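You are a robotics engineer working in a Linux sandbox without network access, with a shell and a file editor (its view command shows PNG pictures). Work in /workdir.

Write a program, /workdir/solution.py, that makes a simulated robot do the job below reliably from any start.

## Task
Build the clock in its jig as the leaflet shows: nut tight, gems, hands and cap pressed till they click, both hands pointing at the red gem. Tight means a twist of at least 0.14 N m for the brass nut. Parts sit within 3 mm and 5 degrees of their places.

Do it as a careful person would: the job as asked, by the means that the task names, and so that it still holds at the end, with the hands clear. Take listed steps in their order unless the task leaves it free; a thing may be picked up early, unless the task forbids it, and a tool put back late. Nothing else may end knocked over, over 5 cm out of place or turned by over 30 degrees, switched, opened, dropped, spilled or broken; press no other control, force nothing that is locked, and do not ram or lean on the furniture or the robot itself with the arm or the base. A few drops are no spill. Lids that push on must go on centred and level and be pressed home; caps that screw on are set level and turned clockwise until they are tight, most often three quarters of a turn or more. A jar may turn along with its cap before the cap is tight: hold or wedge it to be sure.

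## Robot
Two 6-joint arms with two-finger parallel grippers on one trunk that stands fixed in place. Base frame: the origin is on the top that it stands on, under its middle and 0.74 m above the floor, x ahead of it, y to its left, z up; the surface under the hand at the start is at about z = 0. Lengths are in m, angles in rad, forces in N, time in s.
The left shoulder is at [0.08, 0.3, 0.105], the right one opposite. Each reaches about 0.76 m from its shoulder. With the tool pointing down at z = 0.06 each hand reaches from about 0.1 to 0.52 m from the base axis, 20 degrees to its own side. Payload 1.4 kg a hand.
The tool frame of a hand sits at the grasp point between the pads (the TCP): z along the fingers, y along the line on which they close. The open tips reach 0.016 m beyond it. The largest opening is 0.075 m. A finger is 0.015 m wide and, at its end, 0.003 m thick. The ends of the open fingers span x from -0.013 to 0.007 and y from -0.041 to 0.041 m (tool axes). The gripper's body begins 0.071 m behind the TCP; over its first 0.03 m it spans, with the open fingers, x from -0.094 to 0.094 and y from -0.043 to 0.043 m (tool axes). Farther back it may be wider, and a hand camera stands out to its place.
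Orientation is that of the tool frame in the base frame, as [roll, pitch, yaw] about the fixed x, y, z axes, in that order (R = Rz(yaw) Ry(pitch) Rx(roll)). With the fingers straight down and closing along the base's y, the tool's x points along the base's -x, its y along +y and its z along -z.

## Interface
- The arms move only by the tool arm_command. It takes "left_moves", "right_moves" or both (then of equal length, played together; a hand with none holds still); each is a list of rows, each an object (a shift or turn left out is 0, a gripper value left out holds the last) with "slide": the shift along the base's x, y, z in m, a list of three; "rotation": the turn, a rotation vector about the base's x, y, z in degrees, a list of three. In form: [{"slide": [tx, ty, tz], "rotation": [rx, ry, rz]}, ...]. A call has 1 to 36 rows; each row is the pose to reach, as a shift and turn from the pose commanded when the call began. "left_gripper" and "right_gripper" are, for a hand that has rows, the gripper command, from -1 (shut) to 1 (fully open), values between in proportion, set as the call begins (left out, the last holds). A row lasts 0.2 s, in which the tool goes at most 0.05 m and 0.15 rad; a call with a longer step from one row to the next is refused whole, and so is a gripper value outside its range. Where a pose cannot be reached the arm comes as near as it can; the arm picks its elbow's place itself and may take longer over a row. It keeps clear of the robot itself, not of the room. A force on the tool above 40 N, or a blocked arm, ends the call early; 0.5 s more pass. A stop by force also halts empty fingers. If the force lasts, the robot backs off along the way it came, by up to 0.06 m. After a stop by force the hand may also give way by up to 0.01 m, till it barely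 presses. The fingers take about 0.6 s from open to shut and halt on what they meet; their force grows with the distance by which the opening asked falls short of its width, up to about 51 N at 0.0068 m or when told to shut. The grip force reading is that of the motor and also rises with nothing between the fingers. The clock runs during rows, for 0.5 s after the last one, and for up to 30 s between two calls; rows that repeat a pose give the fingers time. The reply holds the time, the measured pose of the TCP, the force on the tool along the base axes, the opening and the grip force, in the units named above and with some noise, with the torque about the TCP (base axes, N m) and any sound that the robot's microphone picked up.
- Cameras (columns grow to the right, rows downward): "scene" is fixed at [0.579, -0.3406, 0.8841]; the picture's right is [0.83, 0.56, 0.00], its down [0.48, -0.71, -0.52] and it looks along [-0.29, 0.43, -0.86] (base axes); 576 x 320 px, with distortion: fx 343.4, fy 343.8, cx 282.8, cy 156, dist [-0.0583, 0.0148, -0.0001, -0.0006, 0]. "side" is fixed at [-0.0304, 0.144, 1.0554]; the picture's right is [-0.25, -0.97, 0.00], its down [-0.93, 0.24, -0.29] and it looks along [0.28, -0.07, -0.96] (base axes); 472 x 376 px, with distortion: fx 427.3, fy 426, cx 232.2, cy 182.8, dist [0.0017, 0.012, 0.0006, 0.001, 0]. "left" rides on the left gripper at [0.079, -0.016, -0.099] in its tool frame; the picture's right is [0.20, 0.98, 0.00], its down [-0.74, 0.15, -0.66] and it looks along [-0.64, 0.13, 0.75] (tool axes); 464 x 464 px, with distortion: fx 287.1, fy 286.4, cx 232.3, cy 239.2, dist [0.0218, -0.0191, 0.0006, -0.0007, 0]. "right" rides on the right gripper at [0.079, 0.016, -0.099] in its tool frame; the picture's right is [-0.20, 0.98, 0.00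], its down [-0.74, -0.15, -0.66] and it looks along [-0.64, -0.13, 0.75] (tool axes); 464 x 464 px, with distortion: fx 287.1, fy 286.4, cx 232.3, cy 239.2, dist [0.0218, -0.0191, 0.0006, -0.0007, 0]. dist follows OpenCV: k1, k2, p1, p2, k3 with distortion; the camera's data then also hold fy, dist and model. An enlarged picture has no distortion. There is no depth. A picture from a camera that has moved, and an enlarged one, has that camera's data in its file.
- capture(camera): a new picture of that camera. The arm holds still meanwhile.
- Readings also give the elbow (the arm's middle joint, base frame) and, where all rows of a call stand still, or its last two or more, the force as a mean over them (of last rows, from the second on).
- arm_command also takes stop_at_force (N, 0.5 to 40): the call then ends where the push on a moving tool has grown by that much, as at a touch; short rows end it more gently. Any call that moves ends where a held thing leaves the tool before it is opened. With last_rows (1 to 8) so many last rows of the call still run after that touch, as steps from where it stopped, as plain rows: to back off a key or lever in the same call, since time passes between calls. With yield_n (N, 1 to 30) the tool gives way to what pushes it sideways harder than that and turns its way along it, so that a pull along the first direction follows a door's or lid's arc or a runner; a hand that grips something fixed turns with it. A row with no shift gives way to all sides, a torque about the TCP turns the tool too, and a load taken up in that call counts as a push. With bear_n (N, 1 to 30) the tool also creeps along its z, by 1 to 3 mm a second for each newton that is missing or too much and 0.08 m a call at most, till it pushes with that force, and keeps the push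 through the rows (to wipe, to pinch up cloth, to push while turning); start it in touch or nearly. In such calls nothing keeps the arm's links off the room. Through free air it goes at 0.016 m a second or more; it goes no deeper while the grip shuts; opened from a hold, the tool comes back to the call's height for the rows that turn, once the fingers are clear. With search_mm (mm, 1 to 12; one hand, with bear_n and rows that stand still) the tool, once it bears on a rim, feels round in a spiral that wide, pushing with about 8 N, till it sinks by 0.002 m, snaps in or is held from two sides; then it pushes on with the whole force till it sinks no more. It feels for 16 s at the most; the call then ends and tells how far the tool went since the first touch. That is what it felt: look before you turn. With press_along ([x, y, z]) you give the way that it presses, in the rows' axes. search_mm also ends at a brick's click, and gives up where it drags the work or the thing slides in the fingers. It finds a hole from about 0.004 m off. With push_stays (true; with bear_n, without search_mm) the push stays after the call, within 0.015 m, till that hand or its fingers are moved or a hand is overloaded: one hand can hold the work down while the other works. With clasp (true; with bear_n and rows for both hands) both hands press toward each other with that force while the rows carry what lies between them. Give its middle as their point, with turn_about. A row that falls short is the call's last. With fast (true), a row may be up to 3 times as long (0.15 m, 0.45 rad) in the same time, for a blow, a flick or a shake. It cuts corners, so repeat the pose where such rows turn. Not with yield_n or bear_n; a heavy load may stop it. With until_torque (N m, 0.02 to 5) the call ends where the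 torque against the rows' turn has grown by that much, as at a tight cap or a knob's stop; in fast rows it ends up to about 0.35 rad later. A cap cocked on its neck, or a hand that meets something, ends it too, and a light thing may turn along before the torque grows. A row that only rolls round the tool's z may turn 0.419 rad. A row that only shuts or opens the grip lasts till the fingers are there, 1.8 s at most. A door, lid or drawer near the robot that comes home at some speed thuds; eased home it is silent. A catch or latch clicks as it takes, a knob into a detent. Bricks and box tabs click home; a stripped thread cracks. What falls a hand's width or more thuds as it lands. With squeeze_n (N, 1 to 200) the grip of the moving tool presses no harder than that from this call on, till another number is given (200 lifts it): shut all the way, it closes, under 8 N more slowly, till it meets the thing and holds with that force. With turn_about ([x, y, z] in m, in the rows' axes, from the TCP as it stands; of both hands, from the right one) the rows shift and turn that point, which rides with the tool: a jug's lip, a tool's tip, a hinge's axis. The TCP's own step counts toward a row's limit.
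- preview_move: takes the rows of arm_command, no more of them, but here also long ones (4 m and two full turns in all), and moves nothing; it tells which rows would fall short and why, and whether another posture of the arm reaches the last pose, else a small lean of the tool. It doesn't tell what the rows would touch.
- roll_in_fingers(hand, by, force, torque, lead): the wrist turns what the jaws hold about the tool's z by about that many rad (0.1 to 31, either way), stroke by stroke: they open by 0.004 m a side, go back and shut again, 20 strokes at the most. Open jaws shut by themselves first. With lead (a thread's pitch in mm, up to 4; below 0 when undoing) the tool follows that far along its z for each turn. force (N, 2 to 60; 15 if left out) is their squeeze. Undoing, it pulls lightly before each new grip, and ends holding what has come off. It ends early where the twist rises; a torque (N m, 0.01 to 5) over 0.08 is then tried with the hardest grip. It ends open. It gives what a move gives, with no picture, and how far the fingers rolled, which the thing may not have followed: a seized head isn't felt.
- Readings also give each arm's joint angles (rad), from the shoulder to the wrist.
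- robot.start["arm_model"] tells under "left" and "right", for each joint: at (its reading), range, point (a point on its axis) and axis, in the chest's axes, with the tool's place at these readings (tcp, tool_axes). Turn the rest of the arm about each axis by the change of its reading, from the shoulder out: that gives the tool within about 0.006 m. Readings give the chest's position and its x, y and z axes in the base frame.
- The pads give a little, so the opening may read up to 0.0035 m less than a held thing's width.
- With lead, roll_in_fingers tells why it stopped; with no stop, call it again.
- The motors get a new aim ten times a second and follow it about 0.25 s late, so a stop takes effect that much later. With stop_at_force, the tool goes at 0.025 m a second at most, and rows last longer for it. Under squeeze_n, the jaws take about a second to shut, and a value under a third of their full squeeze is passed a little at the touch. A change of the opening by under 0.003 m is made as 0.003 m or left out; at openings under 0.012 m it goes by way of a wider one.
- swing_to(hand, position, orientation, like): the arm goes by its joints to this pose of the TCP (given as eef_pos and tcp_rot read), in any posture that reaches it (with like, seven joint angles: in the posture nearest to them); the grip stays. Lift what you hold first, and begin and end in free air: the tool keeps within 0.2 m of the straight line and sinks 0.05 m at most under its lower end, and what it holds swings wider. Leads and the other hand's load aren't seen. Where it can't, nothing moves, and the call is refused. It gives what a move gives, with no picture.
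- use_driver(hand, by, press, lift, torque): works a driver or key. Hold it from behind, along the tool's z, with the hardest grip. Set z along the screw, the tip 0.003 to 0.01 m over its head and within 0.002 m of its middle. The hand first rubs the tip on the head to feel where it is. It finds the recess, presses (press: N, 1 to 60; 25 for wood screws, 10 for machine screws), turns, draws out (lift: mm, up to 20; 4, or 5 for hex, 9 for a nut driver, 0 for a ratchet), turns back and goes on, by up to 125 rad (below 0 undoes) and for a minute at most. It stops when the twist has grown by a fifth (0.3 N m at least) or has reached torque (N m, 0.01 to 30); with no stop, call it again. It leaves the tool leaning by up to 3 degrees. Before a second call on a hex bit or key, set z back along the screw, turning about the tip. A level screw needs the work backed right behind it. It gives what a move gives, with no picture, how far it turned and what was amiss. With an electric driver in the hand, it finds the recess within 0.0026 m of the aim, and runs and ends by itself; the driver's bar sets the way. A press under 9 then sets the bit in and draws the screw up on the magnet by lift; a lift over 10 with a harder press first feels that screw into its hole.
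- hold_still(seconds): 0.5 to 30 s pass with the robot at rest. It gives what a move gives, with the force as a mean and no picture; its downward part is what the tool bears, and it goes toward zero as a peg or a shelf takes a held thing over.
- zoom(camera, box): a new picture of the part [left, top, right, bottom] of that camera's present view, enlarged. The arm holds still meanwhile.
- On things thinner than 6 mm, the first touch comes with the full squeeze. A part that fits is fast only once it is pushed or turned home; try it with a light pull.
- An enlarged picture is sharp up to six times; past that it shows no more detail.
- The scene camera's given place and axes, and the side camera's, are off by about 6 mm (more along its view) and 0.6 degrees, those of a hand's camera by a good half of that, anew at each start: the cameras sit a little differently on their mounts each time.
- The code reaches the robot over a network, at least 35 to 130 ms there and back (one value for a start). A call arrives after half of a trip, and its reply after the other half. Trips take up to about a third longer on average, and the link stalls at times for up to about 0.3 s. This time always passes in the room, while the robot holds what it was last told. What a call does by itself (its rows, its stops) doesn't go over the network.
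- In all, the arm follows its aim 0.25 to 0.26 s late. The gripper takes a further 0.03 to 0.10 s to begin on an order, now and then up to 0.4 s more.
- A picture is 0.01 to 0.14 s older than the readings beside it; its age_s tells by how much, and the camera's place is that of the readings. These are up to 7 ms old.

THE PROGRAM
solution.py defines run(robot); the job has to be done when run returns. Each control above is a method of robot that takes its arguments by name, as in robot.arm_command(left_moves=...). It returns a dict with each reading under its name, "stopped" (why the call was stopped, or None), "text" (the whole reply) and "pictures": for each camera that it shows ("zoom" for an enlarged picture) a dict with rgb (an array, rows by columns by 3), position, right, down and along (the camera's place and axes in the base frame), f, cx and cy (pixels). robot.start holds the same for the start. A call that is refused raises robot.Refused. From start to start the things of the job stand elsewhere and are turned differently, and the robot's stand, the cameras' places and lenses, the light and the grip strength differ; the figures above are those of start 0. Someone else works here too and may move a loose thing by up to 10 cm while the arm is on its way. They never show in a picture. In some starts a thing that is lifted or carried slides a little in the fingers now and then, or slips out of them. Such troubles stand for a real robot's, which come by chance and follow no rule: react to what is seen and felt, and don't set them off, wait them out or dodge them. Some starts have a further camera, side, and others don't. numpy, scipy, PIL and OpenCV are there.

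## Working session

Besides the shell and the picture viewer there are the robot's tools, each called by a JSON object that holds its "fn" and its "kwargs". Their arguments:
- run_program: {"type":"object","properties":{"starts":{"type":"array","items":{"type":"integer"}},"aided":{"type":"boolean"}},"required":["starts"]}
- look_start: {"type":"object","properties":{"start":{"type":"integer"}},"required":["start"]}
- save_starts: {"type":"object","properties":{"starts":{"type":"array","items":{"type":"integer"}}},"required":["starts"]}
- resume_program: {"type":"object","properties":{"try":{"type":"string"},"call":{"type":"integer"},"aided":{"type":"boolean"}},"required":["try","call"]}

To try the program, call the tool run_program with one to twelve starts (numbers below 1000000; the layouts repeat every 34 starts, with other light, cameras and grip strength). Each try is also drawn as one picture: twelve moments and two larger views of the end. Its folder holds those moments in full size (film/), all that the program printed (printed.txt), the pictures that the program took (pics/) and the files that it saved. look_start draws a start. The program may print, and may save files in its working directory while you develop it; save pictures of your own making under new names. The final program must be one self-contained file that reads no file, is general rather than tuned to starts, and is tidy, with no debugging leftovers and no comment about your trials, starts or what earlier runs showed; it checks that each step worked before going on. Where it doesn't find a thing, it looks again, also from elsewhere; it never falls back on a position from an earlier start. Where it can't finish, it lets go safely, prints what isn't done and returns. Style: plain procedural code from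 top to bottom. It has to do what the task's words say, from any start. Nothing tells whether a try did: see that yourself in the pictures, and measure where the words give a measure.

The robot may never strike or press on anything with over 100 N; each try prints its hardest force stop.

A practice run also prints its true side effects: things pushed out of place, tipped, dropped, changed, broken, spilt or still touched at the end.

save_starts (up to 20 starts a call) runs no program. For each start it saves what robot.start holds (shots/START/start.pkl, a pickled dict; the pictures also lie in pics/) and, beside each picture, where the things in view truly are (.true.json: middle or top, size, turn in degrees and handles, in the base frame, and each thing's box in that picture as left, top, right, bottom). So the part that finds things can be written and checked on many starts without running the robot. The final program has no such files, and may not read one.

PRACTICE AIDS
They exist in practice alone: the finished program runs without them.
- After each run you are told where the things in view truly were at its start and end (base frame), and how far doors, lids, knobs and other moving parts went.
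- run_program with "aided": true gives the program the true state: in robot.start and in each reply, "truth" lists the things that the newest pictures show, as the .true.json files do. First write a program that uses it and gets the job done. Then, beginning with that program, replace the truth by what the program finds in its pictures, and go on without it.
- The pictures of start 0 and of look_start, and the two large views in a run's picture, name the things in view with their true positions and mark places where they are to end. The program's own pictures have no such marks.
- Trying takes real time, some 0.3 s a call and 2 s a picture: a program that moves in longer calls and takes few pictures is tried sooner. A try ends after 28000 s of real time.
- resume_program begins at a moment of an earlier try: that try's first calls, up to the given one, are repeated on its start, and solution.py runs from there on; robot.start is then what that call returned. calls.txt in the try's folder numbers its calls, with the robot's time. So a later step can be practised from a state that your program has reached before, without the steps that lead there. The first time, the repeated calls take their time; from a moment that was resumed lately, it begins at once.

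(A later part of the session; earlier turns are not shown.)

{"fn": "run_program", "kwargs": {"starts": [162,163,164,165,166,167,168,169,170,171,172,173]}}

```text
start 162: the program ran to its end; ended at 2053 s after 1064 calls; force stops 0; side effects: none; picture: runs/049_start162/film.png
truly, at the start (base frame, m): clock movement middle [0.497, 0.299, 0.027], turned 85.0 degrees; rubber washer middle [0.412, 0.073, 0.02], turned -85.0 degrees; clock dial middle [0.39, 0.51, 0.032], turned -118.0 degrees; steel washer middle [0.416, 0.023, 0.019], turned -85.0 degrees; brass nut middle [0.42, -0.026, 0.022], turned -85.0 degrees; hour hand middle [0.472, 0.066, 0.022], turned -175.0 degrees; minute hand middle [0.482, -0.044, 0.022], turned -175.0 degrees; centre cap middle [0.453, -0.12, 0.014], turned -73.0 degrees; green gem middle [0.165, 0.116, 0.008], turned -60.0 degrees; pink gem middle [0.251, -0.138, 0.008], turned -168.0 degrees; blue gem middle [0.2, 0.165, 0.008], turned -132.0 degrees; green gem middle [0.198, -0.125, 0.009], turned -4.0 degrees; pink gem middle [0.195, 0.066, 0.009], turned -118.0 degrees; blue gem middle [0.332, 0.015, 0.017], turned -90.0 degrees; green gem middle [0.252, -0.025, 0.017], turned -90.0 degrees; pink gem middle [0.26, 0.092, 0.009], turned 10.0 degrees
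truly, at the end (base frame, m): clock movement middle [0.331, 0.23, 0.047], turned -90.0 degrees; rubber washer middle [0.337, 0.231, 0.038], turned -36.0 degrees; clock dial middle [0.337, 0.23, 0.042], turned -90.0 degrees; steel washer middle [0.337, 0.229, 0.045], turned 46.0 degrees; brass nut middle [0.337, 0.23, 0.05], turned -118.0 degrees; hour hand middle [0.355, 0.23, 0.058], turned -90.0 degrees; minute hand middle [0.365, 0.23, 0.066], turned -90.0 degrees; centre cap middle [0.337, 0.23, 0.076], turned -47.0 degrees; green gem middle [0.403, 0.192, 0.049], turned 3.0 degrees; pink gem middle [0.375, 0.164, 0.049], turned 119.0 degrees; blue gem middle [0.338, 0.306, 0.049], turned 9.0 degrees; green gem middle [0.375, 0.296, 0.049], turned -147.0 degrees; pink gem middle [0.299, 0.296, 0.049], turned -66.0 degrees; blue gem middle [0.337, 0.154, 0.049], turned -129.0 degrees; green gem middle [0.299, 0.165, 0.049], turned -70.0 degrees; pink gem middle [0.403, 0.268, 0.049], turned 14.0 degrees
red gem: the red gem does not find its way in
red gem: the red gem does not find its way in
minute hand: the minute hand does not find its way in
cap: the cap does not find its way in
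cap: the cap does not find its way in
cap: the cap does not find its way in
cap: the cap does not find its way in
The clock is built.

start 163: the program ran to its end; ended at 2300 s after 1158 calls; force stops 0; side effects: none; picture: runs/049_start163/film.png
truly, at the start (base frame, m): clock movement middle [0.182, 0.203, 0.027], turned 83.0 degrees; rubber washer middle [0.423, -0.091, 0.02], turned -66.0 degrees; clock dial middle [0.352, 0.416, 0.032], turned -91.0 degrees; steel washer middle [0.443, -0.137, 0.019], turned -66.0 degrees; brass nut middle [0.463, -0.183, 0.022], turned -66.0 degrees; hour hand middle [0.483, -0.078, 0.022], turned -156.0 degrees; minute hand middle [0.527, -0.179, 0.022], turned -156.0 degrees; centre cap middle [0.366, -0.19, 0.006], turned 61.0 degrees; green gem middle [0.292, -0.085, 0.017], turned -90.0 degrees; pink gem middle [0.332, -0.125, 0.017], turned -90.0 degrees; blue gem middle [0.157, -0.021, 0.008], turned -159.0 degrees; green gem middle [0.359, -0.231, 0.008], turned 119.0 degrees; pink gem middle [0.121, -0.15, 0.008], turned -161.0 degrees; blue gem middle [0.332, -0.085, 0.017], turned -90.0 degrees; pink gem middle [0.233, 0.009, 0.008], turned -117.0 degrees; blue gem middle [0.332, -0.165, 0.017], turned -90.0 degrees
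truly, at the end (base frame, m): clock movement middle [0.331, 0.13, 0.047], turned -90.0 degrees; rubber washer middle [0.337, 0.131, 0.038], turned -53.0 degrees; clock dial middle [0.336, 0.131, 0.042], turned -90.0 degrees; steel washer middle [0.336, 0.13, 0.045], turned -8.0 degrees; brass nut middle [0.337, 0.13, 0.05], turned -95.0 degrees; hour hand middle [0.354, 0.13, 0.058], turned -89.0 degrees; minute hand middle [0.364, 0.13, 0.066], turned -90.0 degrees; centre cap middle [0.337, 0.13, 0.076], turned -7.0 degrees; green gem middle [0.374, 0.197, 0.049], turned -48.0 degrees; pink gem middle [0.271, 0.092, 0.049], turned -53.0 degrees; blue gem middle [0.26, 0.13, 0.049], turned -13.0 degrees; green gem middle [0.27, 0.168, 0.049], turned 69.0 degrees; pink gem middle [0.375, 0.065, 0.049], turned -30.0 degrees; blue gem middle [0.336, 0.207, 0.049], turned 52.0 degrees; green gem middle [0.299, 0.065, 0.049], turned 99.0 degrees; pink gem middle [0.402, 0.169, 0.049], turned 116.0 degrees
nut: the nut does not go over the shaft
green gem: something is in the way of the left hand
green gem: the green gem cannot reach its seat as it is held
cap: the cap does not find its way in
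The clock is built.

start 164: the program ran to its end; ended at 1769 s after 1017 calls; force stops 0; side effects: none; picture: runs/049_start164/film.png
truly, at the start (base frame, m): clock movement middle [0.168, 0.13, 0.027], turned 62.0 degrees; rubber washer middle [0.422, 0.015, 0.02], turned -90.0 degrees; clock dial middle [0.386, 0.418, 0.032], turned -58.0 degrees; steel washer middle [0.422, -0.035, 0.019], turned -90.0 degrees; brass nut middle [0.422, -0.085, 0.022], turned -90.0 degrees; hour hand middle [0.482, 0.002, 0.022], turned 180.0 degrees; minute hand middle [0.482, -0.108, 0.022], turned -180.0 degrees; centre cap middle [0.408, -0.213, 0.006], turned -7.0 degrees; green gem middle [0.285, -0.034, 0.017], turned -89.0 degrees; pink gem middle [0.326, -0.074, 0.017], turned -89.0 degrees; blue gem middle [0.256, 0.06, 0.008], turned -133.0 degrees; green gem middle [0.183, -0.059, 0.008], turned -16.0 degrees; pink gem middle [0.201, -0.069, 0.009], turned -72.0 degrees; blue gem middle [0.325, -0.034, 0.017], turned -89.0 degrees; green gem middle [0.135, -0.089, 0.009], turned -170.0 degrees; pink gem middle [0.302, 0.067, 0.009], turned 56.0 degrees
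truly, at the end (base frame, m): clock movement middle [0.331, 0.18, 0.047], turned -90.0 degrees; rubber washer middle [0.338, 0.181, 0.038], turned 40.0 degrees; clock dial middle [0.337, 0.179, 0.042], turned -88.0 degrees; steel washer middle [0.338, 0.18, 0.045], turned 20.0 degrees; brass nut middle [0.337, 0.18, 0.05], turned -96.0 degrees; hour hand middle [0.355, 0.181, 0.058], turned -88.0 degrees; minute hand middle [0.365, 0.181, 0.066], turned -88.0 degrees; centre cap middle [0.337, 0.18, 0.076], turned 79.0 degrees; green gem middle [0.373, 0.246, 0.049], turned -15.0 degrees; pink gem middle [0.402, 0.22, 0.049], turned 63.0 degrees; blue gem middle [0.261, 0.177, 0.049], turned 169.0 degrees; green gem middle [0.301, 0.112, 0.049], turned -48.0 degrees; pink gem middle [0.377, 0.115, 0.049], turned -145.0 degrees; blue gem middle [0.34, 0.103, 0.049], turned -11.0 degrees; green gem middle [0.27, 0.215, 0.049], turned -120.0 degrees; pink gem middle [0.273, 0.139, 0.049], turned 76.0 degrees
The clock is built.

start 165: the program ran to its end; ended at 1560 s after 804 calls; force stops 0; side effects: none; picture: runs/049_start165/film.png
truly, at the start (base frame, m): clock movement middle [0.186, 0.48, 0.027], turned -32.0 degrees; rubber washer middle [0.411, 0.007, 0.02], turned -87.0 degrees; clock dial middle [0.428, 0.482, 0.032], turned -92.0 degrees; steel washer middle [0.414, -0.043, 0.019], turned -87.0 degrees; brass nut middle [0.417, -0.093, 0.022], turned -87.0 degrees; hour hand middle [0.471, -0.002, 0.022], turned -177.0 degrees; minute hand middle [0.478, -0.112, 0.022], turned -177.0 degrees; centre cap middle [0.439, -0.145, 0.014], turned 5.0 degrees; green gem middle [0.298, 0.036, 0.017], turned -90.0 degrees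; pink gem middle [0.338, -0.004, 0.017], turned -90.0 degrees; blue gem middle [0.067, 0.166, 0.008], turned 20.0 degrees; green gem middle [0.224, -0.099, 0.008], turned 29.0 degrees; pink gem middle [0.159, -0.053, 0.008], turned 39.0 degrees; blue gem middle [0.338, 0.036, 0.017], turned -90.0 degrees; green gem middle [0.17, 0.04, 0.009], turned 67.0 degrees; pink gem middle [0.298, 0.076, 0.017], turned -90.0 degrees
truly, at the end (base frame, m): clock movement middle [0.33, 0.231, 0.047], turned -90.0 degrees; rubber washer middle [0.337, 0.231, 0.038], turned 50.0 degrees; clock dial middle [0.336, 0.23, 0.042], turned -89.0 degrees; steel washer middle [0.336, 0.231, 0.045], turned -180.0 degrees; brass nut middle [0.336, 0.231, 0.05], turned -38.0 degrees; hour hand middle [0.354, 0.231, 0.058], turned -88.0 degrees; minute hand middle [0.364, 0.231, 0.066], turned -89.0 degrees; centre cap middle [0.336, 0.231, 0.076], turned 97.0 degrees; green gem middle [0.403, 0.193, 0.049], turned -65.0 degrees; pink gem middle [0.271, 0.192, 0.049], turned -28.0 degrees; blue gem middle [0.337, 0.154, 0.049], turned -12.0 degrees; green gem middle [0.27, 0.268, 0.049], turned -180.0 degrees; pink gem middle [0.375, 0.165, 0.049], turned -10.0 degrees; blue gem middle [0.26, 0.23, 0.049], turned -64.0 degrees; green gem middle [0.299, 0.164, 0.049], turned 112.0 degrees; pink gem middle [0.297, 0.296, 0.049], turned -41.0 degrees
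dial: stopped in row 4 (left hand): the held thing left the tool; the commanded pose is now the measured one
pink gem: the pink gem does not find its way in
The clock is built.

start 166: the program ran to its end; ended at 1535 s after 1046 calls; force stops 0; side effects: none; picture: runs/049_start166/film.png
truly, at the start (base frame, m): clock movement middle [0.198, 0.387, 0.027], turned 8.0 degrees; rubber washer middle [0.424, 0.061, 0.02], turned -88.0 degrees; clock dial middle [0.431, 0.457, 0.032], turned -89.0 degrees; steel washer middle [0.425, 0.011, 0.019], turned -88.0 degrees; brass nut middle [0.427, -0.039, 0.022], turned -88.0 degrees; hour hand middle [0.484, 0.05, 0.022], turned -178.0 degrees; minute hand middle [0.488, -0.06, 0.022], turned -178.0 degrees; centre cap middle [0.398, -0.146, 0.006], turned 174.0 degrees; green gem middle [0.292, 0.015, 0.017], turned -90.0 degrees; pink gem middle [0.332, -0.025, 0.017], turned -90.0 degrees; blue gem middle [0.24, 0.098, 0.008], turned -55.0 degrees; green gem middle [0.175, -0.021, 0.008], turned 149.0 degrees; pink gem middle [0.116, -0.001, 0.008], turned 113.0 degrees; blue gem middle [0.332, 0.015, 0.017], turned -90.0 degrees; green gem middle [0.368, -0.092, 0.009], turned 153.0 degrees; pink gem middle [0.109, 0.2, 0.009], turned 90.0 degrees
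truly, at the end (base frame, m): clock movement middle [0.33, 0.23, 0.047], turned -91.0 degrees; rubber washer middle [0.337, 0.23, 0.038], turned -171.0 degrees; clock dial middle [0.337, 0.231, 0.042], turned -91.0 degrees; steel washer middle [0.336, 0.23, 0.045], turned -128.0 degrees; brass nut middle [0.336, 0.23, 0.05], turned -107.0 degrees; hour hand middle [0.354, 0.23, 0.058], turned -90.0 degrees; minute hand middle [0.364, 0.23, 0.066], turned -91.0 degrees; centre cap middle [0.336, 0.23, 0.076], turned -72.0 degrees; green gem middle [0.271, 0.269, 0.049], turned -43.0 degrees; pink gem middle [0.3, 0.297, 0.049], turned -135.0 degrees; blue gem middle [0.338, 0.307, 0.049], turned 27.0 degrees; green gem middle [0.376, 0.296, 0.049], turned -131.0 degrees; pink gem middle [0.374, 0.164, 0.049], turned -159.0 degrees; blue gem middle [0.261, 0.231, 0.049], turned -4.0 degrees; green gem middle [0.402, 0.192, 0.049], turned -171.0 degrees; pink gem middle [0.403, 0.268, 0.049], turned 2.0 degrees
The clock is built.

start 167: the program ran to its end; ended at 2076 s after 1090 calls; force stops 0; side effects: none; picture: runs/049_start167/film.png
truly, at the start (base frame, m): clock movement middle [0.195, 0.36, 0.027], turned 67.0 degrees; rubber washer middle [0.423, -0.004, 0.02], turned -92.0 degrees; clock dial middle [0.365, 0.394, 0.032], turned -102.0 degrees; steel washer middle [0.422, -0.054, 0.019], turned -92.0 degrees; brass nut middle [0.42, -0.104, 0.022], turned -92.0 degrees; hour hand middle [0.483, -0.019, 0.022], turned 178.0 degrees; minute hand middle [0.48, -0.129, 0.022], turned 178.0 degrees; centre cap middle [0.44, -0.142, 0.014], turned -13.0 degrees; green gem middle [0.292, -0.035, 0.017], turned -90.0 degrees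; pink gem middle [0.332, -0.075, 0.017], turned -90.0 degrees; blue gem middle [0.17, 0.057, 0.008], turned -48.0 degrees; green gem middle [0.265, -0.196, 0.008], turned 44.0 degrees; pink gem middle [0.093, 0.026, 0.008], turned -111.0 degrees; blue gem middle [0.332, -0.035, 0.017], turned -90.0 degrees; green gem middle [0.252, -0.075, 0.017], turned -90.0 degrees; pink gem middle [0.309, 0.072, 0.008], turned 180.0 degrees
truly, at the end (base frame, m): clock movement middle [0.331, 0.179, 0.047], turned -90.0 degrees; rubber washer middle [0.337, 0.179, 0.038], turned -70.0 degrees; clock dial middle [0.337, 0.178, 0.042], turned -89.0 degrees; steel washer middle [0.337, 0.179, 0.045], turned 77.0 degrees; brass nut middle [0.337, 0.179, 0.05], turned -58.0 degrees; hour hand middle [0.354, 0.181, 0.058], turned -85.0 degrees; minute hand middle [0.364, 0.179, 0.066], turned -89.0 degrees; centre cap middle [0.337, 0.179, 0.076], turned 39.0 degrees; green gem middle [0.27, 0.215, 0.049], turned -160.0 degrees; pink gem middle [0.402, 0.217, 0.049], turned -54.0 degrees; blue gem middle [0.261, 0.177, 0.049], turned -3.0 degrees; green gem middle [0.403, 0.141, 0.049], turned 140.0 degrees; pink gem middle [0.376, 0.113, 0.049], turned 83.0 degrees; blue gem middle [0.336, 0.254, 0.049], turned 48.0 degrees; green gem middle [0.374, 0.245, 0.049], turned 116.0 degrees; pink gem middle [0.271, 0.139, 0.049], turned -7.0 degrees
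blue gem: the blue gem has skidded off its seat
blue gem: the blue gem does not find its way in
pink gem: stopped in row 20 (left hand): the held thing left the tool; the commanded pose is now the measured one
The clock is built.

start 168: the program ran to its end; ended at 1679 s after 961 calls; force stops 0; side effects: none; picture: runs/049_start168/film.png
truly, at the start (base frame, m): clock movement middle [0.174, 0.529, 0.027], turned 62.0 degrees; rubber washer middle [0.426, 0.189, 0.02], turned -92.0 degrees; clock dial middle [0.394, 0.61, 0.032], turned -75.0 degrees; steel washer middle [0.424, 0.139, 0.019], turned -92.0 degrees; brass nut middle [0.423, 0.089, 0.022], turned -92.0 degrees; hour hand middle [0.485, 0.175, 0.022], turned 178.0 degrees; minute hand middle [0.482, 0.065, 0.022], turned 178.0 degrees; centre cap middle [0.35, -0.044, 0.006], turned 11.0 degrees; green gem middle [0.119, 0.11, 0.008], turned -72.0 degrees; pink gem middle [0.347, 0.054, 0.017], turned -97.0 degrees; blue gem middle [0.21, 0.224, 0.008], turned 128.0 degrees; green gem middle [0.163, 0.066, 0.008], turned -69.0 degrees; pink gem middle [0.07, 0.114, 0.009], turned 91.0 degrees; blue gem middle [0.352, 0.094, 0.017], turned -97.0 degrees; green gem middle [0.191, 0.024, 0.009], turned -39.0 degrees; pink gem middle [0.202, 0.265, 0.009], turned 151.0 degrees
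truly, at the end (base frame, m): clock movement middle [0.33, 0.329, 0.047], turned -89.0 degrees; clock dial middle [0.336, 0.33, 0.042], turned -90.0 degrees; steel washer middle [0.337, 0.33, 0.045], turned 21.0 degrees; brass nut middle [0.336, 0.329, 0.05], turned -133.0 degrees; hour hand middle [0.354, 0.329, 0.058], turned -90.0 degrees; minute hand middle [0.364, 0.329, 0.066], turned -90.0 degrees; centre cap middle [0.336, 0.329, 0.076], turned 28.0 degrees; green gem middle [0.298, 0.264, 0.049], turned 17.0 degrees; pink gem middle [0.298, 0.396, 0.049], turned -38.0 degrees; blue gem middle [0.26, 0.33, 0.049], turned 105.0 degrees; green gem middle [0.402, 0.292, 0.049], turned -8.0 degrees; pink gem middle [0.27, 0.292, 0.049], turned 141.0 degrees; blue gem middle [0.336, 0.254, 0.049], turned -74.0 degrees; green gem middle [0.374, 0.395, 0.049], turned 39.0 degrees; pink gem middle [0.402, 0.368, 0.049], turned 89.0 degrees; blue gem middle [0.336, 0.406, 0.049], turned -55.0 degrees
blue gem: something is in the way of the left hand
minute hand: the blade of the minute hand does not show between the fingers
The clock is built.

start 169: the program ran to its end; ended at 1724 s after 948 calls; force stops 0; side effects: none; picture: runs/049_start169/film.png
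truly, at the start (base frame, m): clock movement middle [0.492, 0.307, 0.027], turned 121.0 degrees; rubber washer middle [0.439, 0.077, 0.02], turned -91.0 degrees; clock dial middle [0.351, 0.505, 0.032], turned -106.0 degrees; steel washer middle [0.438, 0.027, 0.019], turned -91.0 degrees; brass nut middle [0.438, -0.023, 0.022], turned -91.0 degrees; hour hand middle [0.499, 0.064, 0.022], turned 179.0 degrees; minute hand middle [0.497, -0.046, 0.022], turned 179.0 degrees; centre cap middle [0.437, -0.073, 0.024], turned -91.0 degrees; green gem middle [0.117, 0.133, 0.008], turned 179.0 degrees; pink gem middle [0.332, -0.025, 0.017], turned -90.0 degrees; blue gem middle [0.18, 0.044, 0.008], turned -118.0 degrees; green gem middle [0.222, -0.137, 0.008], turned -51.0 degrees; pink gem middle [0.141, 0.0, 0.009], turned -141.0 degrees; blue gem middle [0.332, 0.015, 0.017], turned -90.0 degrees; green gem middle [0.182, -0.028, 0.009], turned -56.0 degrees; pink gem middle [0.235, 0.105, 0.009], turned 6.0 degrees
truly, at the end (base frame, m): clock movement middle [0.331, 0.23, 0.047], turned -90.0 degrees; rubber washer middle [0.337, 0.23, 0.038], turned -177.0 degrees; clock dial middle [0.337, 0.23, 0.042], turned -91.0 degrees; steel washer middle [0.338, 0.23, 0.045], turned 148.0 degrees; brass nut middle [0.337, 0.23, 0.05], turned -86.0 degrees; hour hand middle [0.355, 0.229, 0.058], turned -91.0 degrees; minute hand middle [0.365, 0.229, 0.066], turned -91.0 degrees; centre cap middle [0.337, 0.23, 0.076], turned -70.0 degrees; green gem middle [0.376, 0.296, 0.049], turned -143.0 degrees; pink gem middle [0.404, 0.268, 0.049], turned -146.0 degrees; blue gem middle [0.337, 0.154, 0.049], turned -20.0 degrees; green gem middle [0.403, 0.191,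 0.049], turned -112.0 degrees; pink gem middle [0.3, 0.297, 0.049], turned -68.0 degrees; blue gem middle [0.338, 0.306, 0.049], turned -44.0 degrees; green gem middle [0.272, 0.269, 0.049], turned 15.0 degrees; pink gem middle [0.375, 0.164, 0.049], turned 27.0 degrees
dial: stopped in row 4 (left hand): the held thing left the tool; the commanded pose is now the measured one
green gem: the green gem does not find its way in
green gem: the green gem does not find its way in
green gem: the green gem does not find its way in
minute hand: the minute hand does not find its way in
The clock is built.

start 170: the program ran to its end; ended at 1664 s after 859 calls; force stops 0; side effects: none; picture: runs/049_start170/film.png
truly, at the start (base frame, m): clock movement middle [0.172, 0.071, 0.027], turned -88.0 degrees; rubber washer middle [0.422, -0.035, 0.02], turned -90.0 degrees; clock dial middle [0.325, 0.429, 0.032], turned -76.0 degrees; steel washer middle [0.422, -0.085, 0.019], turned -90.0 degrees; brass nut middle [0.422, -0.135, 0.022], turned -90.0 degrees; hour hand middle [0.482, -0.048, 0.022], turned 180.0 degrees; minute hand middle [0.482, -0.158, 0.022], turned -180.0 degrees; centre cap middle [0.407, -0.207, 0.014], turned -137.0 degrees; green gem middle [0.292, -0.085, 0.017], turned -90.0 degrees; pink gem middle [0.332, -0.125, 0.017], turned -90.0 degrees; blue gem middle [0.171, -0.041, 0.008], turned 39.0 degrees; green gem middle [0.365, -0.231, 0.008], turned 16.0 degrees; pink gem middle [0.319, -0.276, 0.008], turned -114.0 degrees; blue gem middle [0.332, -0.085, 0.017], turned -90.0 degrees; green gem middle [0.252, -0.125, 0.017], turned -90.0 degrees; pink gem middle [0.292, -0.045, 0.017], turned -90.0 degrees
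truly, at the end (base frame, m): clock movement middle [0.331, 0.131, 0.047], turned -91.0 degrees; rubber washer middle [0.337, 0.131, 0.038], turned 21.0 degrees; clock dial middle [0.337, 0.131, 0.042], turned -90.0 degrees; steel washer middle [0.338, 0.131, 0.045], turned -53.0 degrees; brass nut middle [0.337, 0.131, 0.05], turned -81.0 degrees; hour hand middle [0.355, 0.131, 0.058], turned -89.0 degrees; minute hand middle [0.365, 0.131, 0.066], turned -89.0 degrees; centre cap middle [0.337, 0.131, 0.076], turned -94.0 degrees; green gem middle [0.375, 0.197, 0.049], turned 44.0 degrees; pink gem middle [0.376, 0.065, 0.049], turned -78.0 degrees; blue gem middle [0.337, 0.207, 0.049], turned 8.0 degrees; green gem middle [0.404, 0.093, 0.049], turned 56.0 degrees; pink gem middle [0.403, 0.169, 0.049], turned 173.0 degrees; blue gem middle [0.338, 0.055, 0.049], turned -72.0 degrees; green gem middle [0.3, 0.064, 0.049], turned 28.0 degrees; pink gem middle [0.272, 0.092, 0.049], turned -44.0 degrees
The clock is built.

start 171: the program ran to its end; ended at 1918 s after 1061 calls; force stops 1, the hardest at 40 N; side effects: none; picture: runs/049_start171/film.png
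truly, at the start (base frame, m): clock movement middle [0.167, 0.146, 0.027], turned -105.0 degrees; rubber washer middle [0.424, -0.021, 0.02], turned -88.0 degrees; clock dial middle [0.296, 0.395, 0.032], turned -88.0 degrees; steel washer middle [0.426, -0.071, 0.019], turned -88.0 degrees; brass nut middle [0.428, -0.121, 0.022], turned -88.0 degrees; hour hand middle [0.485, -0.031, 0.022], turned -178.0 degrees; minute hand middle [0.488, -0.141, 0.022], turned -178.0 degrees; centre cap middle [0.381, -0.209, 0.006], turned -121.0 degrees; green gem middle [0.292, -0.085, 0.017], turned -90.0 degrees; pink gem middle [0.292, -0.165, 0.017], turned -40.0 degrees; blue gem middle [0.107, -0.036, 0.008], turned -141.0 degrees; green gem middle [0.105, -0.135, 0.008], turned 110.0 degrees; pink gem middle [0.201, -0.2, 0.008], turned -142.0 degrees; blue gem middle [0.332, -0.085, 0.017], turned -90.0 degrees; green gem middle [0.069, -0.082, 0.009], turned -137.0 degrees; pink gem middle [0.25, 0.004, 0.009], turned 159.0 degrees
truly, at the end (base frame, m): clock movement middle [0.331, 0.13, 0.047], turned -90.0 degrees; rubber washer middle [0.337, 0.131, 0.038], turned -82.0 degrees; clock dial middle [0.337, 0.13, 0.042], turned -90.0 degrees; steel washer middle [0.337, 0.13, 0.045], turned 178.0 degrees; brass nut middle [0.337, 0.13, 0.05], turned -87.0 degrees; hour hand middle [0.354, 0.13, 0.058], turned -90.0 degrees; minute hand middle [0.364, 0.13, 0.066], turned -90.0 degrees; centre cap middle [0.337, 0.13, 0.076], turned -70.0 degrees; green gem middle [0.299, 0.065, 0.049], turned -73.0 degrees; pink gem middle [0.375, 0.064, 0.049], turned -13.0 degrees; blue gem middle [0.337, 0.206, 0.049], turned -148.0 degrees; green gem middle [0.375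, 0.196, 0.049], turned -141.0 degrees; pink gem middle [0.403, 0.168, 0.049], turned -10.0 degrees; blue gem middle [0.261, 0.13, 0.049], turned -80.0 degrees; green gem middle [0.271, 0.168, 0.049], turned -65.0 degrees; pink gem middle [0.271, 0.092, 0.049], turned 165.0 degrees
minute hand: the minute hand does not find its way in
The clock is built.

start 172: the program ran to its end; ended at 1625 s after 841 calls; force stops 0; side effects: none; picture: runs/049_start172/film.png
truly, at the start (base frame, m): clock movement middle [0.193, 0.373, 0.027], turned 105.0 degrees; rubber washer middle [0.422, 0.065, 0.02], turned -90.0 degrees; clock dial middle [0.37, 0.524, 0.032], turned -97.0 degrees; steel washer middle [0.422, 0.015, 0.019], turned -90.0 degrees; brass nut middle [0.422, -0.035, 0.022], turned -90.0 degrees; hour hand middle [0.482, 0.052, 0.022], turned 180.0 degrees; minute hand middle [0.482, -0.058, 0.022], turned -180.0 degrees; centre cap middle [0.463, -0.159, 0.006], turned 12.0 degrees; green gem middle [0.292, 0.015, 0.017], turned -90.0 degrees; pink gem middle [0.375, -0.012, 0.008], turned 10.0 degrees; blue gem middle [0.035, 0.125, 0.008], turned 145.0 degrees; green gem middle [0.393, -0.185, 0.008], turned 167.0 degrees; pink gem middle [0.108, -0.022, 0.009], turned 142.0 degrees; blue gem middle [0.446, 0.126, 0.009], turned 24.0 degrees; green gem middle [0.165, 0.034, 0.009], turned -16.0 degrees; pink gem middle [0.292, 0.055, 0.017], turned -90.0 degrees
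truly, at the end (base frame, m): clock movement middle [0.33, 0.23, 0.047], turned -91.0 degrees; rubber washer middle [0.337, 0.23, 0.038], turned -176.0 degrees; clock dial middle [0.337, 0.23, 0.042], turned -90.0 degrees; steel washer middle [0.337, 0.23, 0.045], turned 88.0 degrees; brass nut middle [0.336, 0.23, 0.05], turned -80.0 degrees; hour hand middle [0.354, 0.23, 0.058], turned -90.0 degrees; minute hand middle [0.364, 0.23, 0.066], turned -91.0 degrees; centre cap middle [0.336, 0.23, 0.076], turned 100.0 degrees; green gem middle [0.299, 0.164, 0.049], turned -71.0 degrees; pink gem middle [0.403, 0.267, 0.049], turned 36.0 degrees; blue gem middle [0.261, 0.23, 0.049], turned 168.0 degrees; green gem middle [0.403, 0.191, 0.049], turned -173.0 degrees; pink gem middle [0.299, 0.296, 0.049], turned -146.0 degrees; blue gem middle [0.337, 0.154, 0.049], turned 86.0 degrees; green gem middle [0.375, 0.295, 0.049], turned 43.0 degrees; pink gem middle [0.375, 0.164, 0.049], turned -79.0 degrees
The clock is built.

start 173: the program ran to its end; ended at 1723 s after 917 calls; force stops 0; side effects: none; picture: runs/049_start173/film.png
truly, at the start (base frame, m): clock movement middle [0.485, 0.277, 0.027], turned 20.0 degrees; rubber washer middle [0.429, 0.036, 0.02], turned -92.0 degrees; clock dial middle [0.383, 0.532, 0.032], turned -97.0 degrees; steel washer middle [0.427, -0.014, 0.019], turned -92.0 degrees; brass nut middle [0.425, -0.064, 0.022], turned -92.0 degrees; hour hand middle [0.489, 0.021, 0.022], turned 178.0 degrees; minute hand middle [0.484, -0.089, 0.022], turned 178.0 degrees; centre cap middle [0.404, -0.176, 0.006], turned -19.0 degrees; green gem middle [0.292, 0.015, 0.017], turned -90.0 degrees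; pink gem middle [0.365, -0.06, 0.008], turned -90.0 degrees; blue gem middle [0.137, 0.131, 0.008], turned -143.0 degrees; green gem middle [0.272, -0.152, 0.009], turned 118.0 degrees; pink gem middle [0.12, -0.01, 0.009], turned 163.0 degrees; blue gem middle [0.469, 0.099, 0.009], turned 16.0 degrees; green gem middle [0.24, -0.094, 0.009], turned 36.0 degrees; pink gem middle [0.204, 0.203, 0.009], turned -54.0 degrees
truly, at the end (base frame, m): clock movement middle [0.331, 0.23, 0.047], turned -90.0 degrees; rubber washer middle [0.338, 0.23, 0.038], turned -69.0 degrees; clock dial middle [0.338, 0.23, 0.042], turned -90.0 degrees; steel washer middle [0.338, 0.229, 0.045], turned 132.0 degrees; brass nut middle [0.337, 0.23, 0.05], turned -85.0 degrees; hour hand middle [0.355, 0.229, 0.058], turned -91.0 degrees; minute hand middle [0.365, 0.229, 0.066], turned -90.0 degrees; centre cap middle [0.337, 0.23, 0.076], turned -7.0 degrees; green gem middle [0.299, 0.164, 0.049], turned -66.0 degrees; pink gem middle [0.375, 0.164, 0.049], turned 157.0 degrees; blue gem middle [0.338, 0.306, 0.049], turned 35.0 degrees; green gem middle [0.403, 0.192, 0.049], turned 108.0 degrees; pink gem middle [0.272, 0.192, 0.049], turned -148.0 degrees; blue gem middle [0.262, 0.23, 0.049], turned -80.0 degrees; green gem middle [0.376, 0.296, 0.049], turned 145.0 degrees; pink gem middle [0.404, 0.268, 0.049], turned -27.0 degrees
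dial: stopped in row 3 (left hand): the held thing left the tool; the commanded pose is now the measured one
The clock is built.
```

```bash
cd /workdir; grep -n "log(" solution.py | cut -c1-140; ls runs/049_start162 runs/049_start162/film; head -c 1500 runs/049_start162/calls.txt; echo; grep -c snap runs/049_start1*/calls.txt; cat src/80_nut.py
```

```text
404:        return standing_out(np.log(rgb.min(-1) + 0.05), window)
407:    v = np.log(np.maximum(v, 0.01))
409:               (v - float(np.log(dark + 0.002))) / 0.5, (float(np.log(bright)) - v) / 0.5]
415:    tone = np.log(rgb.min(-1) + 0.05) if colour == "pale" else -np.log(rgb.max(-1) + 0.05)
510:    tone = np.log(rgb + 0.12)
860:        grey = np.median(pixels[np.ptp(np.log(pixels / grey), axis=1) < 0.1], axis=0)
runs/049_start162:
calls.txt
film
film.png
pics
printed.txt
solution.py

runs/049_start162/film:
00_0s.png
01_59s.png
02_104s.png
03_218s.png
04_312s.png
05_485s.png
06_696s.png
07_1002s.png
08_1173s.png
09_1446s.png
10_1696s.png
11_2053s.png
1 1.2 s arm_command
2 2.4 s arm_command
3 5.4 s arm_command
4 5.5 s capture
5 9.1 s arm_command
6 9.2 s capture
7 12.8 s arm_command
8 12.9 s capture
9 20.9 s arm_command
10 21.9 s arm_command
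11 26.7 s arm_command
12 26.8 s capture
13 30.4 s arm_command
14 30.6 s capture
15 34.2 s arm_command
16 34.3 s capture
17 37.9 s arm_command
18 38.0 s capture
19 46.8 s arm_command
20 46.9 s capture
21 52.7 s arm_command
22 53.0 s capture
23 58.7 s arm_command
24 58.9 s capture
25 64.9 s arm_command
26 65.0 s capture
27 69.1 s arm_command
28 69.2 s capture
29 72.2 s arm_command
30 72.3 s capture
31 80.2 s arm_command
32 81.6 s arm_command
33 89.5 s arm_command
34 93.8 s arm_command
35 93.8 s capture
36 98.1 s arm_command
37 98.2 s capture
38 104.5 s arm_command
39 104.6 s capture
40 108.8 s arm_command
41 109.0 s capture
42 111.8 s arm_command
43 111.9 s capture
44 148.6 s arm_command
45 156.0 s arm_command
46 156.1 s capture
47 160.1 s arm_command
48 160.2 s capture
49 164.5 s arm_command
50 164.6 s capture
51 168.4 s arm_command
52 168.5 s capture
53 171.2 s arm_command
54 177.3 s arm_command
55 177.4 s zoom
56 180.1 s arm_command
57 181.5 s arm_command
58 184.1 s arm_command
59 185.3 s arm_command
60 186.7 s arm_command
61 186.8 s zoom
62 194.8 s arm_command
63 196.3 s arm_command
64 197.6 s arm_command
65 197.7 s capture
66 197.9 s zoom
67 199.3 s arm_command
68 200.6 s arm_command
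69 203.2 s arm_command
70 204.6 s arm_command
71 206.4 s arm_command
72 206.5 s capture
73 206.7 s zo
runs/049_start162/calls.txt:0
runs/049_start163/calls.txt:0
runs/049_start164/calls.txt:0
runs/049_start165/calls.txt:0
runs/049_start166/calls.txt:0
runs/049_start167/calls.txt:0
runs/049_start168/calls.txt:0
runs/049_start169/calls.txt:0
runs/049_start170/calls.txt:0
runs/049_start171/calls.txt:0
runs/049_start172/calls.txt:0
runs/049_start173/calls.txt:0


# ---------------------------------------------------------------- the nut

NUT_GAP, SNUG, TIGHT = 0.036, 0.1, 0.22


def over_nut(angle, height=0.0):
    axis = placed(the("dial").T, [0, 0, 0.0245 + height])
    return pose(hand_turn(bearing_of("left", axis) + angle * DEG), axis)


def nut_stroke(snug):
    """Turns the nut on by one stroke of the wrist. Returns the degrees turned, and whether the twist stopped it."""
    def present_angle():
        return wrap(yaw_of(inverse(over_nut(0)) @ tool("left"))) / -DEG

    first, last, pace = (80, -40, 5) if snug else (105, -105, 7)
    follow("left", [over_nut(a) for a in np.linspace(present_angle(), first, 2 + int(abs(first - present_angle()) / 20))], fast=True)
    settle("left", over_nut(first), 1.5 * MM, 2 * MM)
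    set_gap("left", 0.0, 200 if snug else 20)
    if not -4 * MM < gap_of("left") - width_of("nut") < 2 * MM:
        raise Trouble("the nut is not between the fingers")
    reply = follow("left", [over_nut(a) for a in np.arange(first - pace, last - 1, -pace)], until_torque=TIGHT if snug else SNUG)
    turned = first - present_angle()
    log("nut turned", turned, reply["stopped"], reading["left_contact_force"], reading["left_wrist_torque"])
    set_gap("left", NUT_GAP)
    return turned, "torque" in str(reply["stopped"])


def tighten_nut():
    """Runs the nut down stroke by stroke, and once it is snug turns it on with the hardest grip till it is tight."""
    total, snug, in_place = 0.0, False, False
    set_gap("left", NUT_GAP)
    for _ in range(22):
        try:
            if not in_place:
                reach_for("left", over_nut(0, 0.035))
                check_host("left", the("dial"))
                settle("left", over_nut(0, 0.022), 1.5 * MM, 4 * MM)
                follow("left", [over_nut(0)], 0.008)
            turned, stopped = nut_stroke(snug)
        except Trouble as trouble:
            print(f"nut: {trouble}")
            log("TROUBLE", "nut", trouble)
            set_gap("left", NUT_GAP)
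            rise("left", 0.035)
            in_place = False
            continue
        total, in_place = total + turned, True
        if snug and stopped and total > 4 * 360:
            rise("left", 0.04)
            return
        snug = stopped
    raise Trouble("the nut does not get tight")
```

View /workdir/runs/049_start167/film.png

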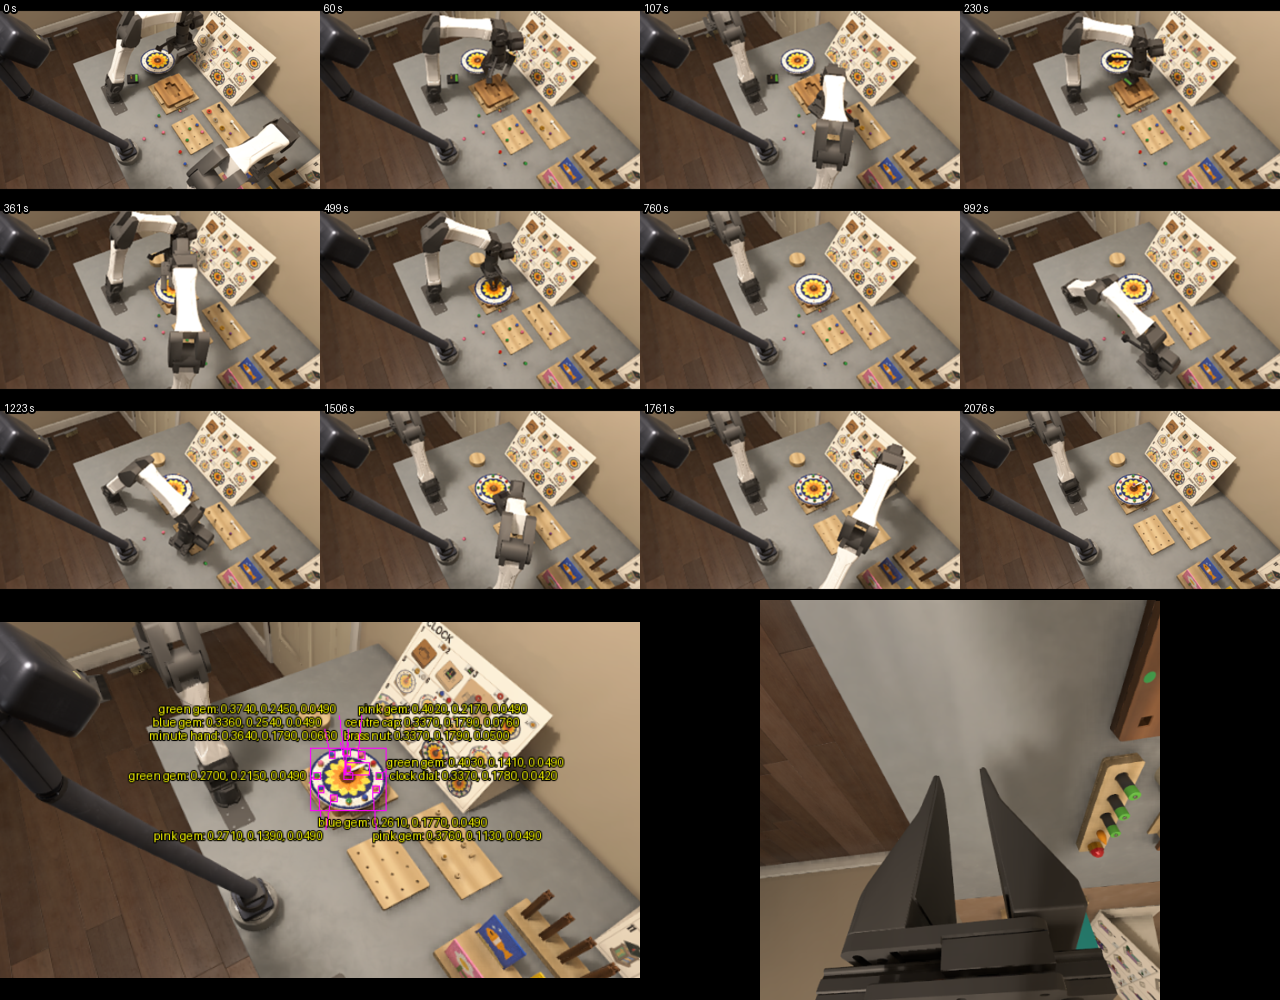

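```bash
cd /workdir && ls runs/049_start167/pics | tail -8; python3 - <<'E'
import glob,json,numpy as np,cv2
from PIL import Image
print(Image.open(sorted(glob.glob('runs/049_start167/film/*'))[-1]).size)
f=sorted(glob.glob('runs/049_start167/pics/*.json'))
print(f[:5]); print(open(f[0]).read()[:600])
E
```

```text
991_right.json
991_right.png
993_right.json
993_right.png
994_zoom.json
994_zoom.png
996_zoom.json
996_zoom.png
(640, 400)
['runs/049_start167/pics/000_left.json', 'runs/049_start167/pics/000_right.json', 'runs/049_start167/pics/000_scene.json', 'runs/049_start167/pics/000_side.json', 'runs/049_start167/pics/004_right.json']
{"position": [0.3204, 0.2811, 0.2282], "right": [-0.2116, 0.9773, -0.0111], "down": [0.7304, 0.1657, 0.6627], "along": [0.6494, 0.1322, -0.7489], "f": 287.1, "cx": 232.3, "cy": 239.2, "fy": 286.4, "dist": [0.0218, -0.0191, 0.0006, -0.0007, 0], "model": "radial", "age_s": 0.041}
```

```bash
cd /workdir && cat > z15.py <<'E'
import glob,json,sys,numpy as np,cv2
run=sys.argv[1]; tiles=[]; tiles2=[]
OFF=[0,0,100,100,100,200,200,100,200,0,200,0,0,0,0,200,50,200,0,-100,0,100,50,100,0,100,100,0,50,100,100,50,200,100]
for d in sorted(glob.glob(f'runs/{run}_start*')):
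    s=int(d.split('start')[1]); im=cv2.imread(sorted(glob.glob(d+'/film/*'))[-1])
    hsv=cv2.cvtColor(im,cv2.COLOR_BGR2HSV)
    m=((hsv[...,0]>12)&(hsv[...,0]<35)&(hsv[...,1]>140)&(hsv[...,2]>170)).astype(np.float32)
    m=cv2.GaussianBlur(m,(0,0),12); y,x=np.unravel_index(m.argmax(),m.shape)
    c=cv2.getRectSubPix(im,(100,100),(float(x),float(y))); c=cv2.resize(c,(400,400),interpolation=cv2.INTER_CUBIC)
    cv2.putText(c,str(s),(5,25),0,0.8,(0,255,255),2); tiles.append(c)
while len(tiles)%4: tiles.append(tiles[0]*0)
cv2.imwrite('v/end_%s.png'%run,np.vstack([np.hstack(tiles[i:i+4]) for i in range(0,len(tiles),4)]))
E
python3 z15.py 049
```

```text
(no output)
```

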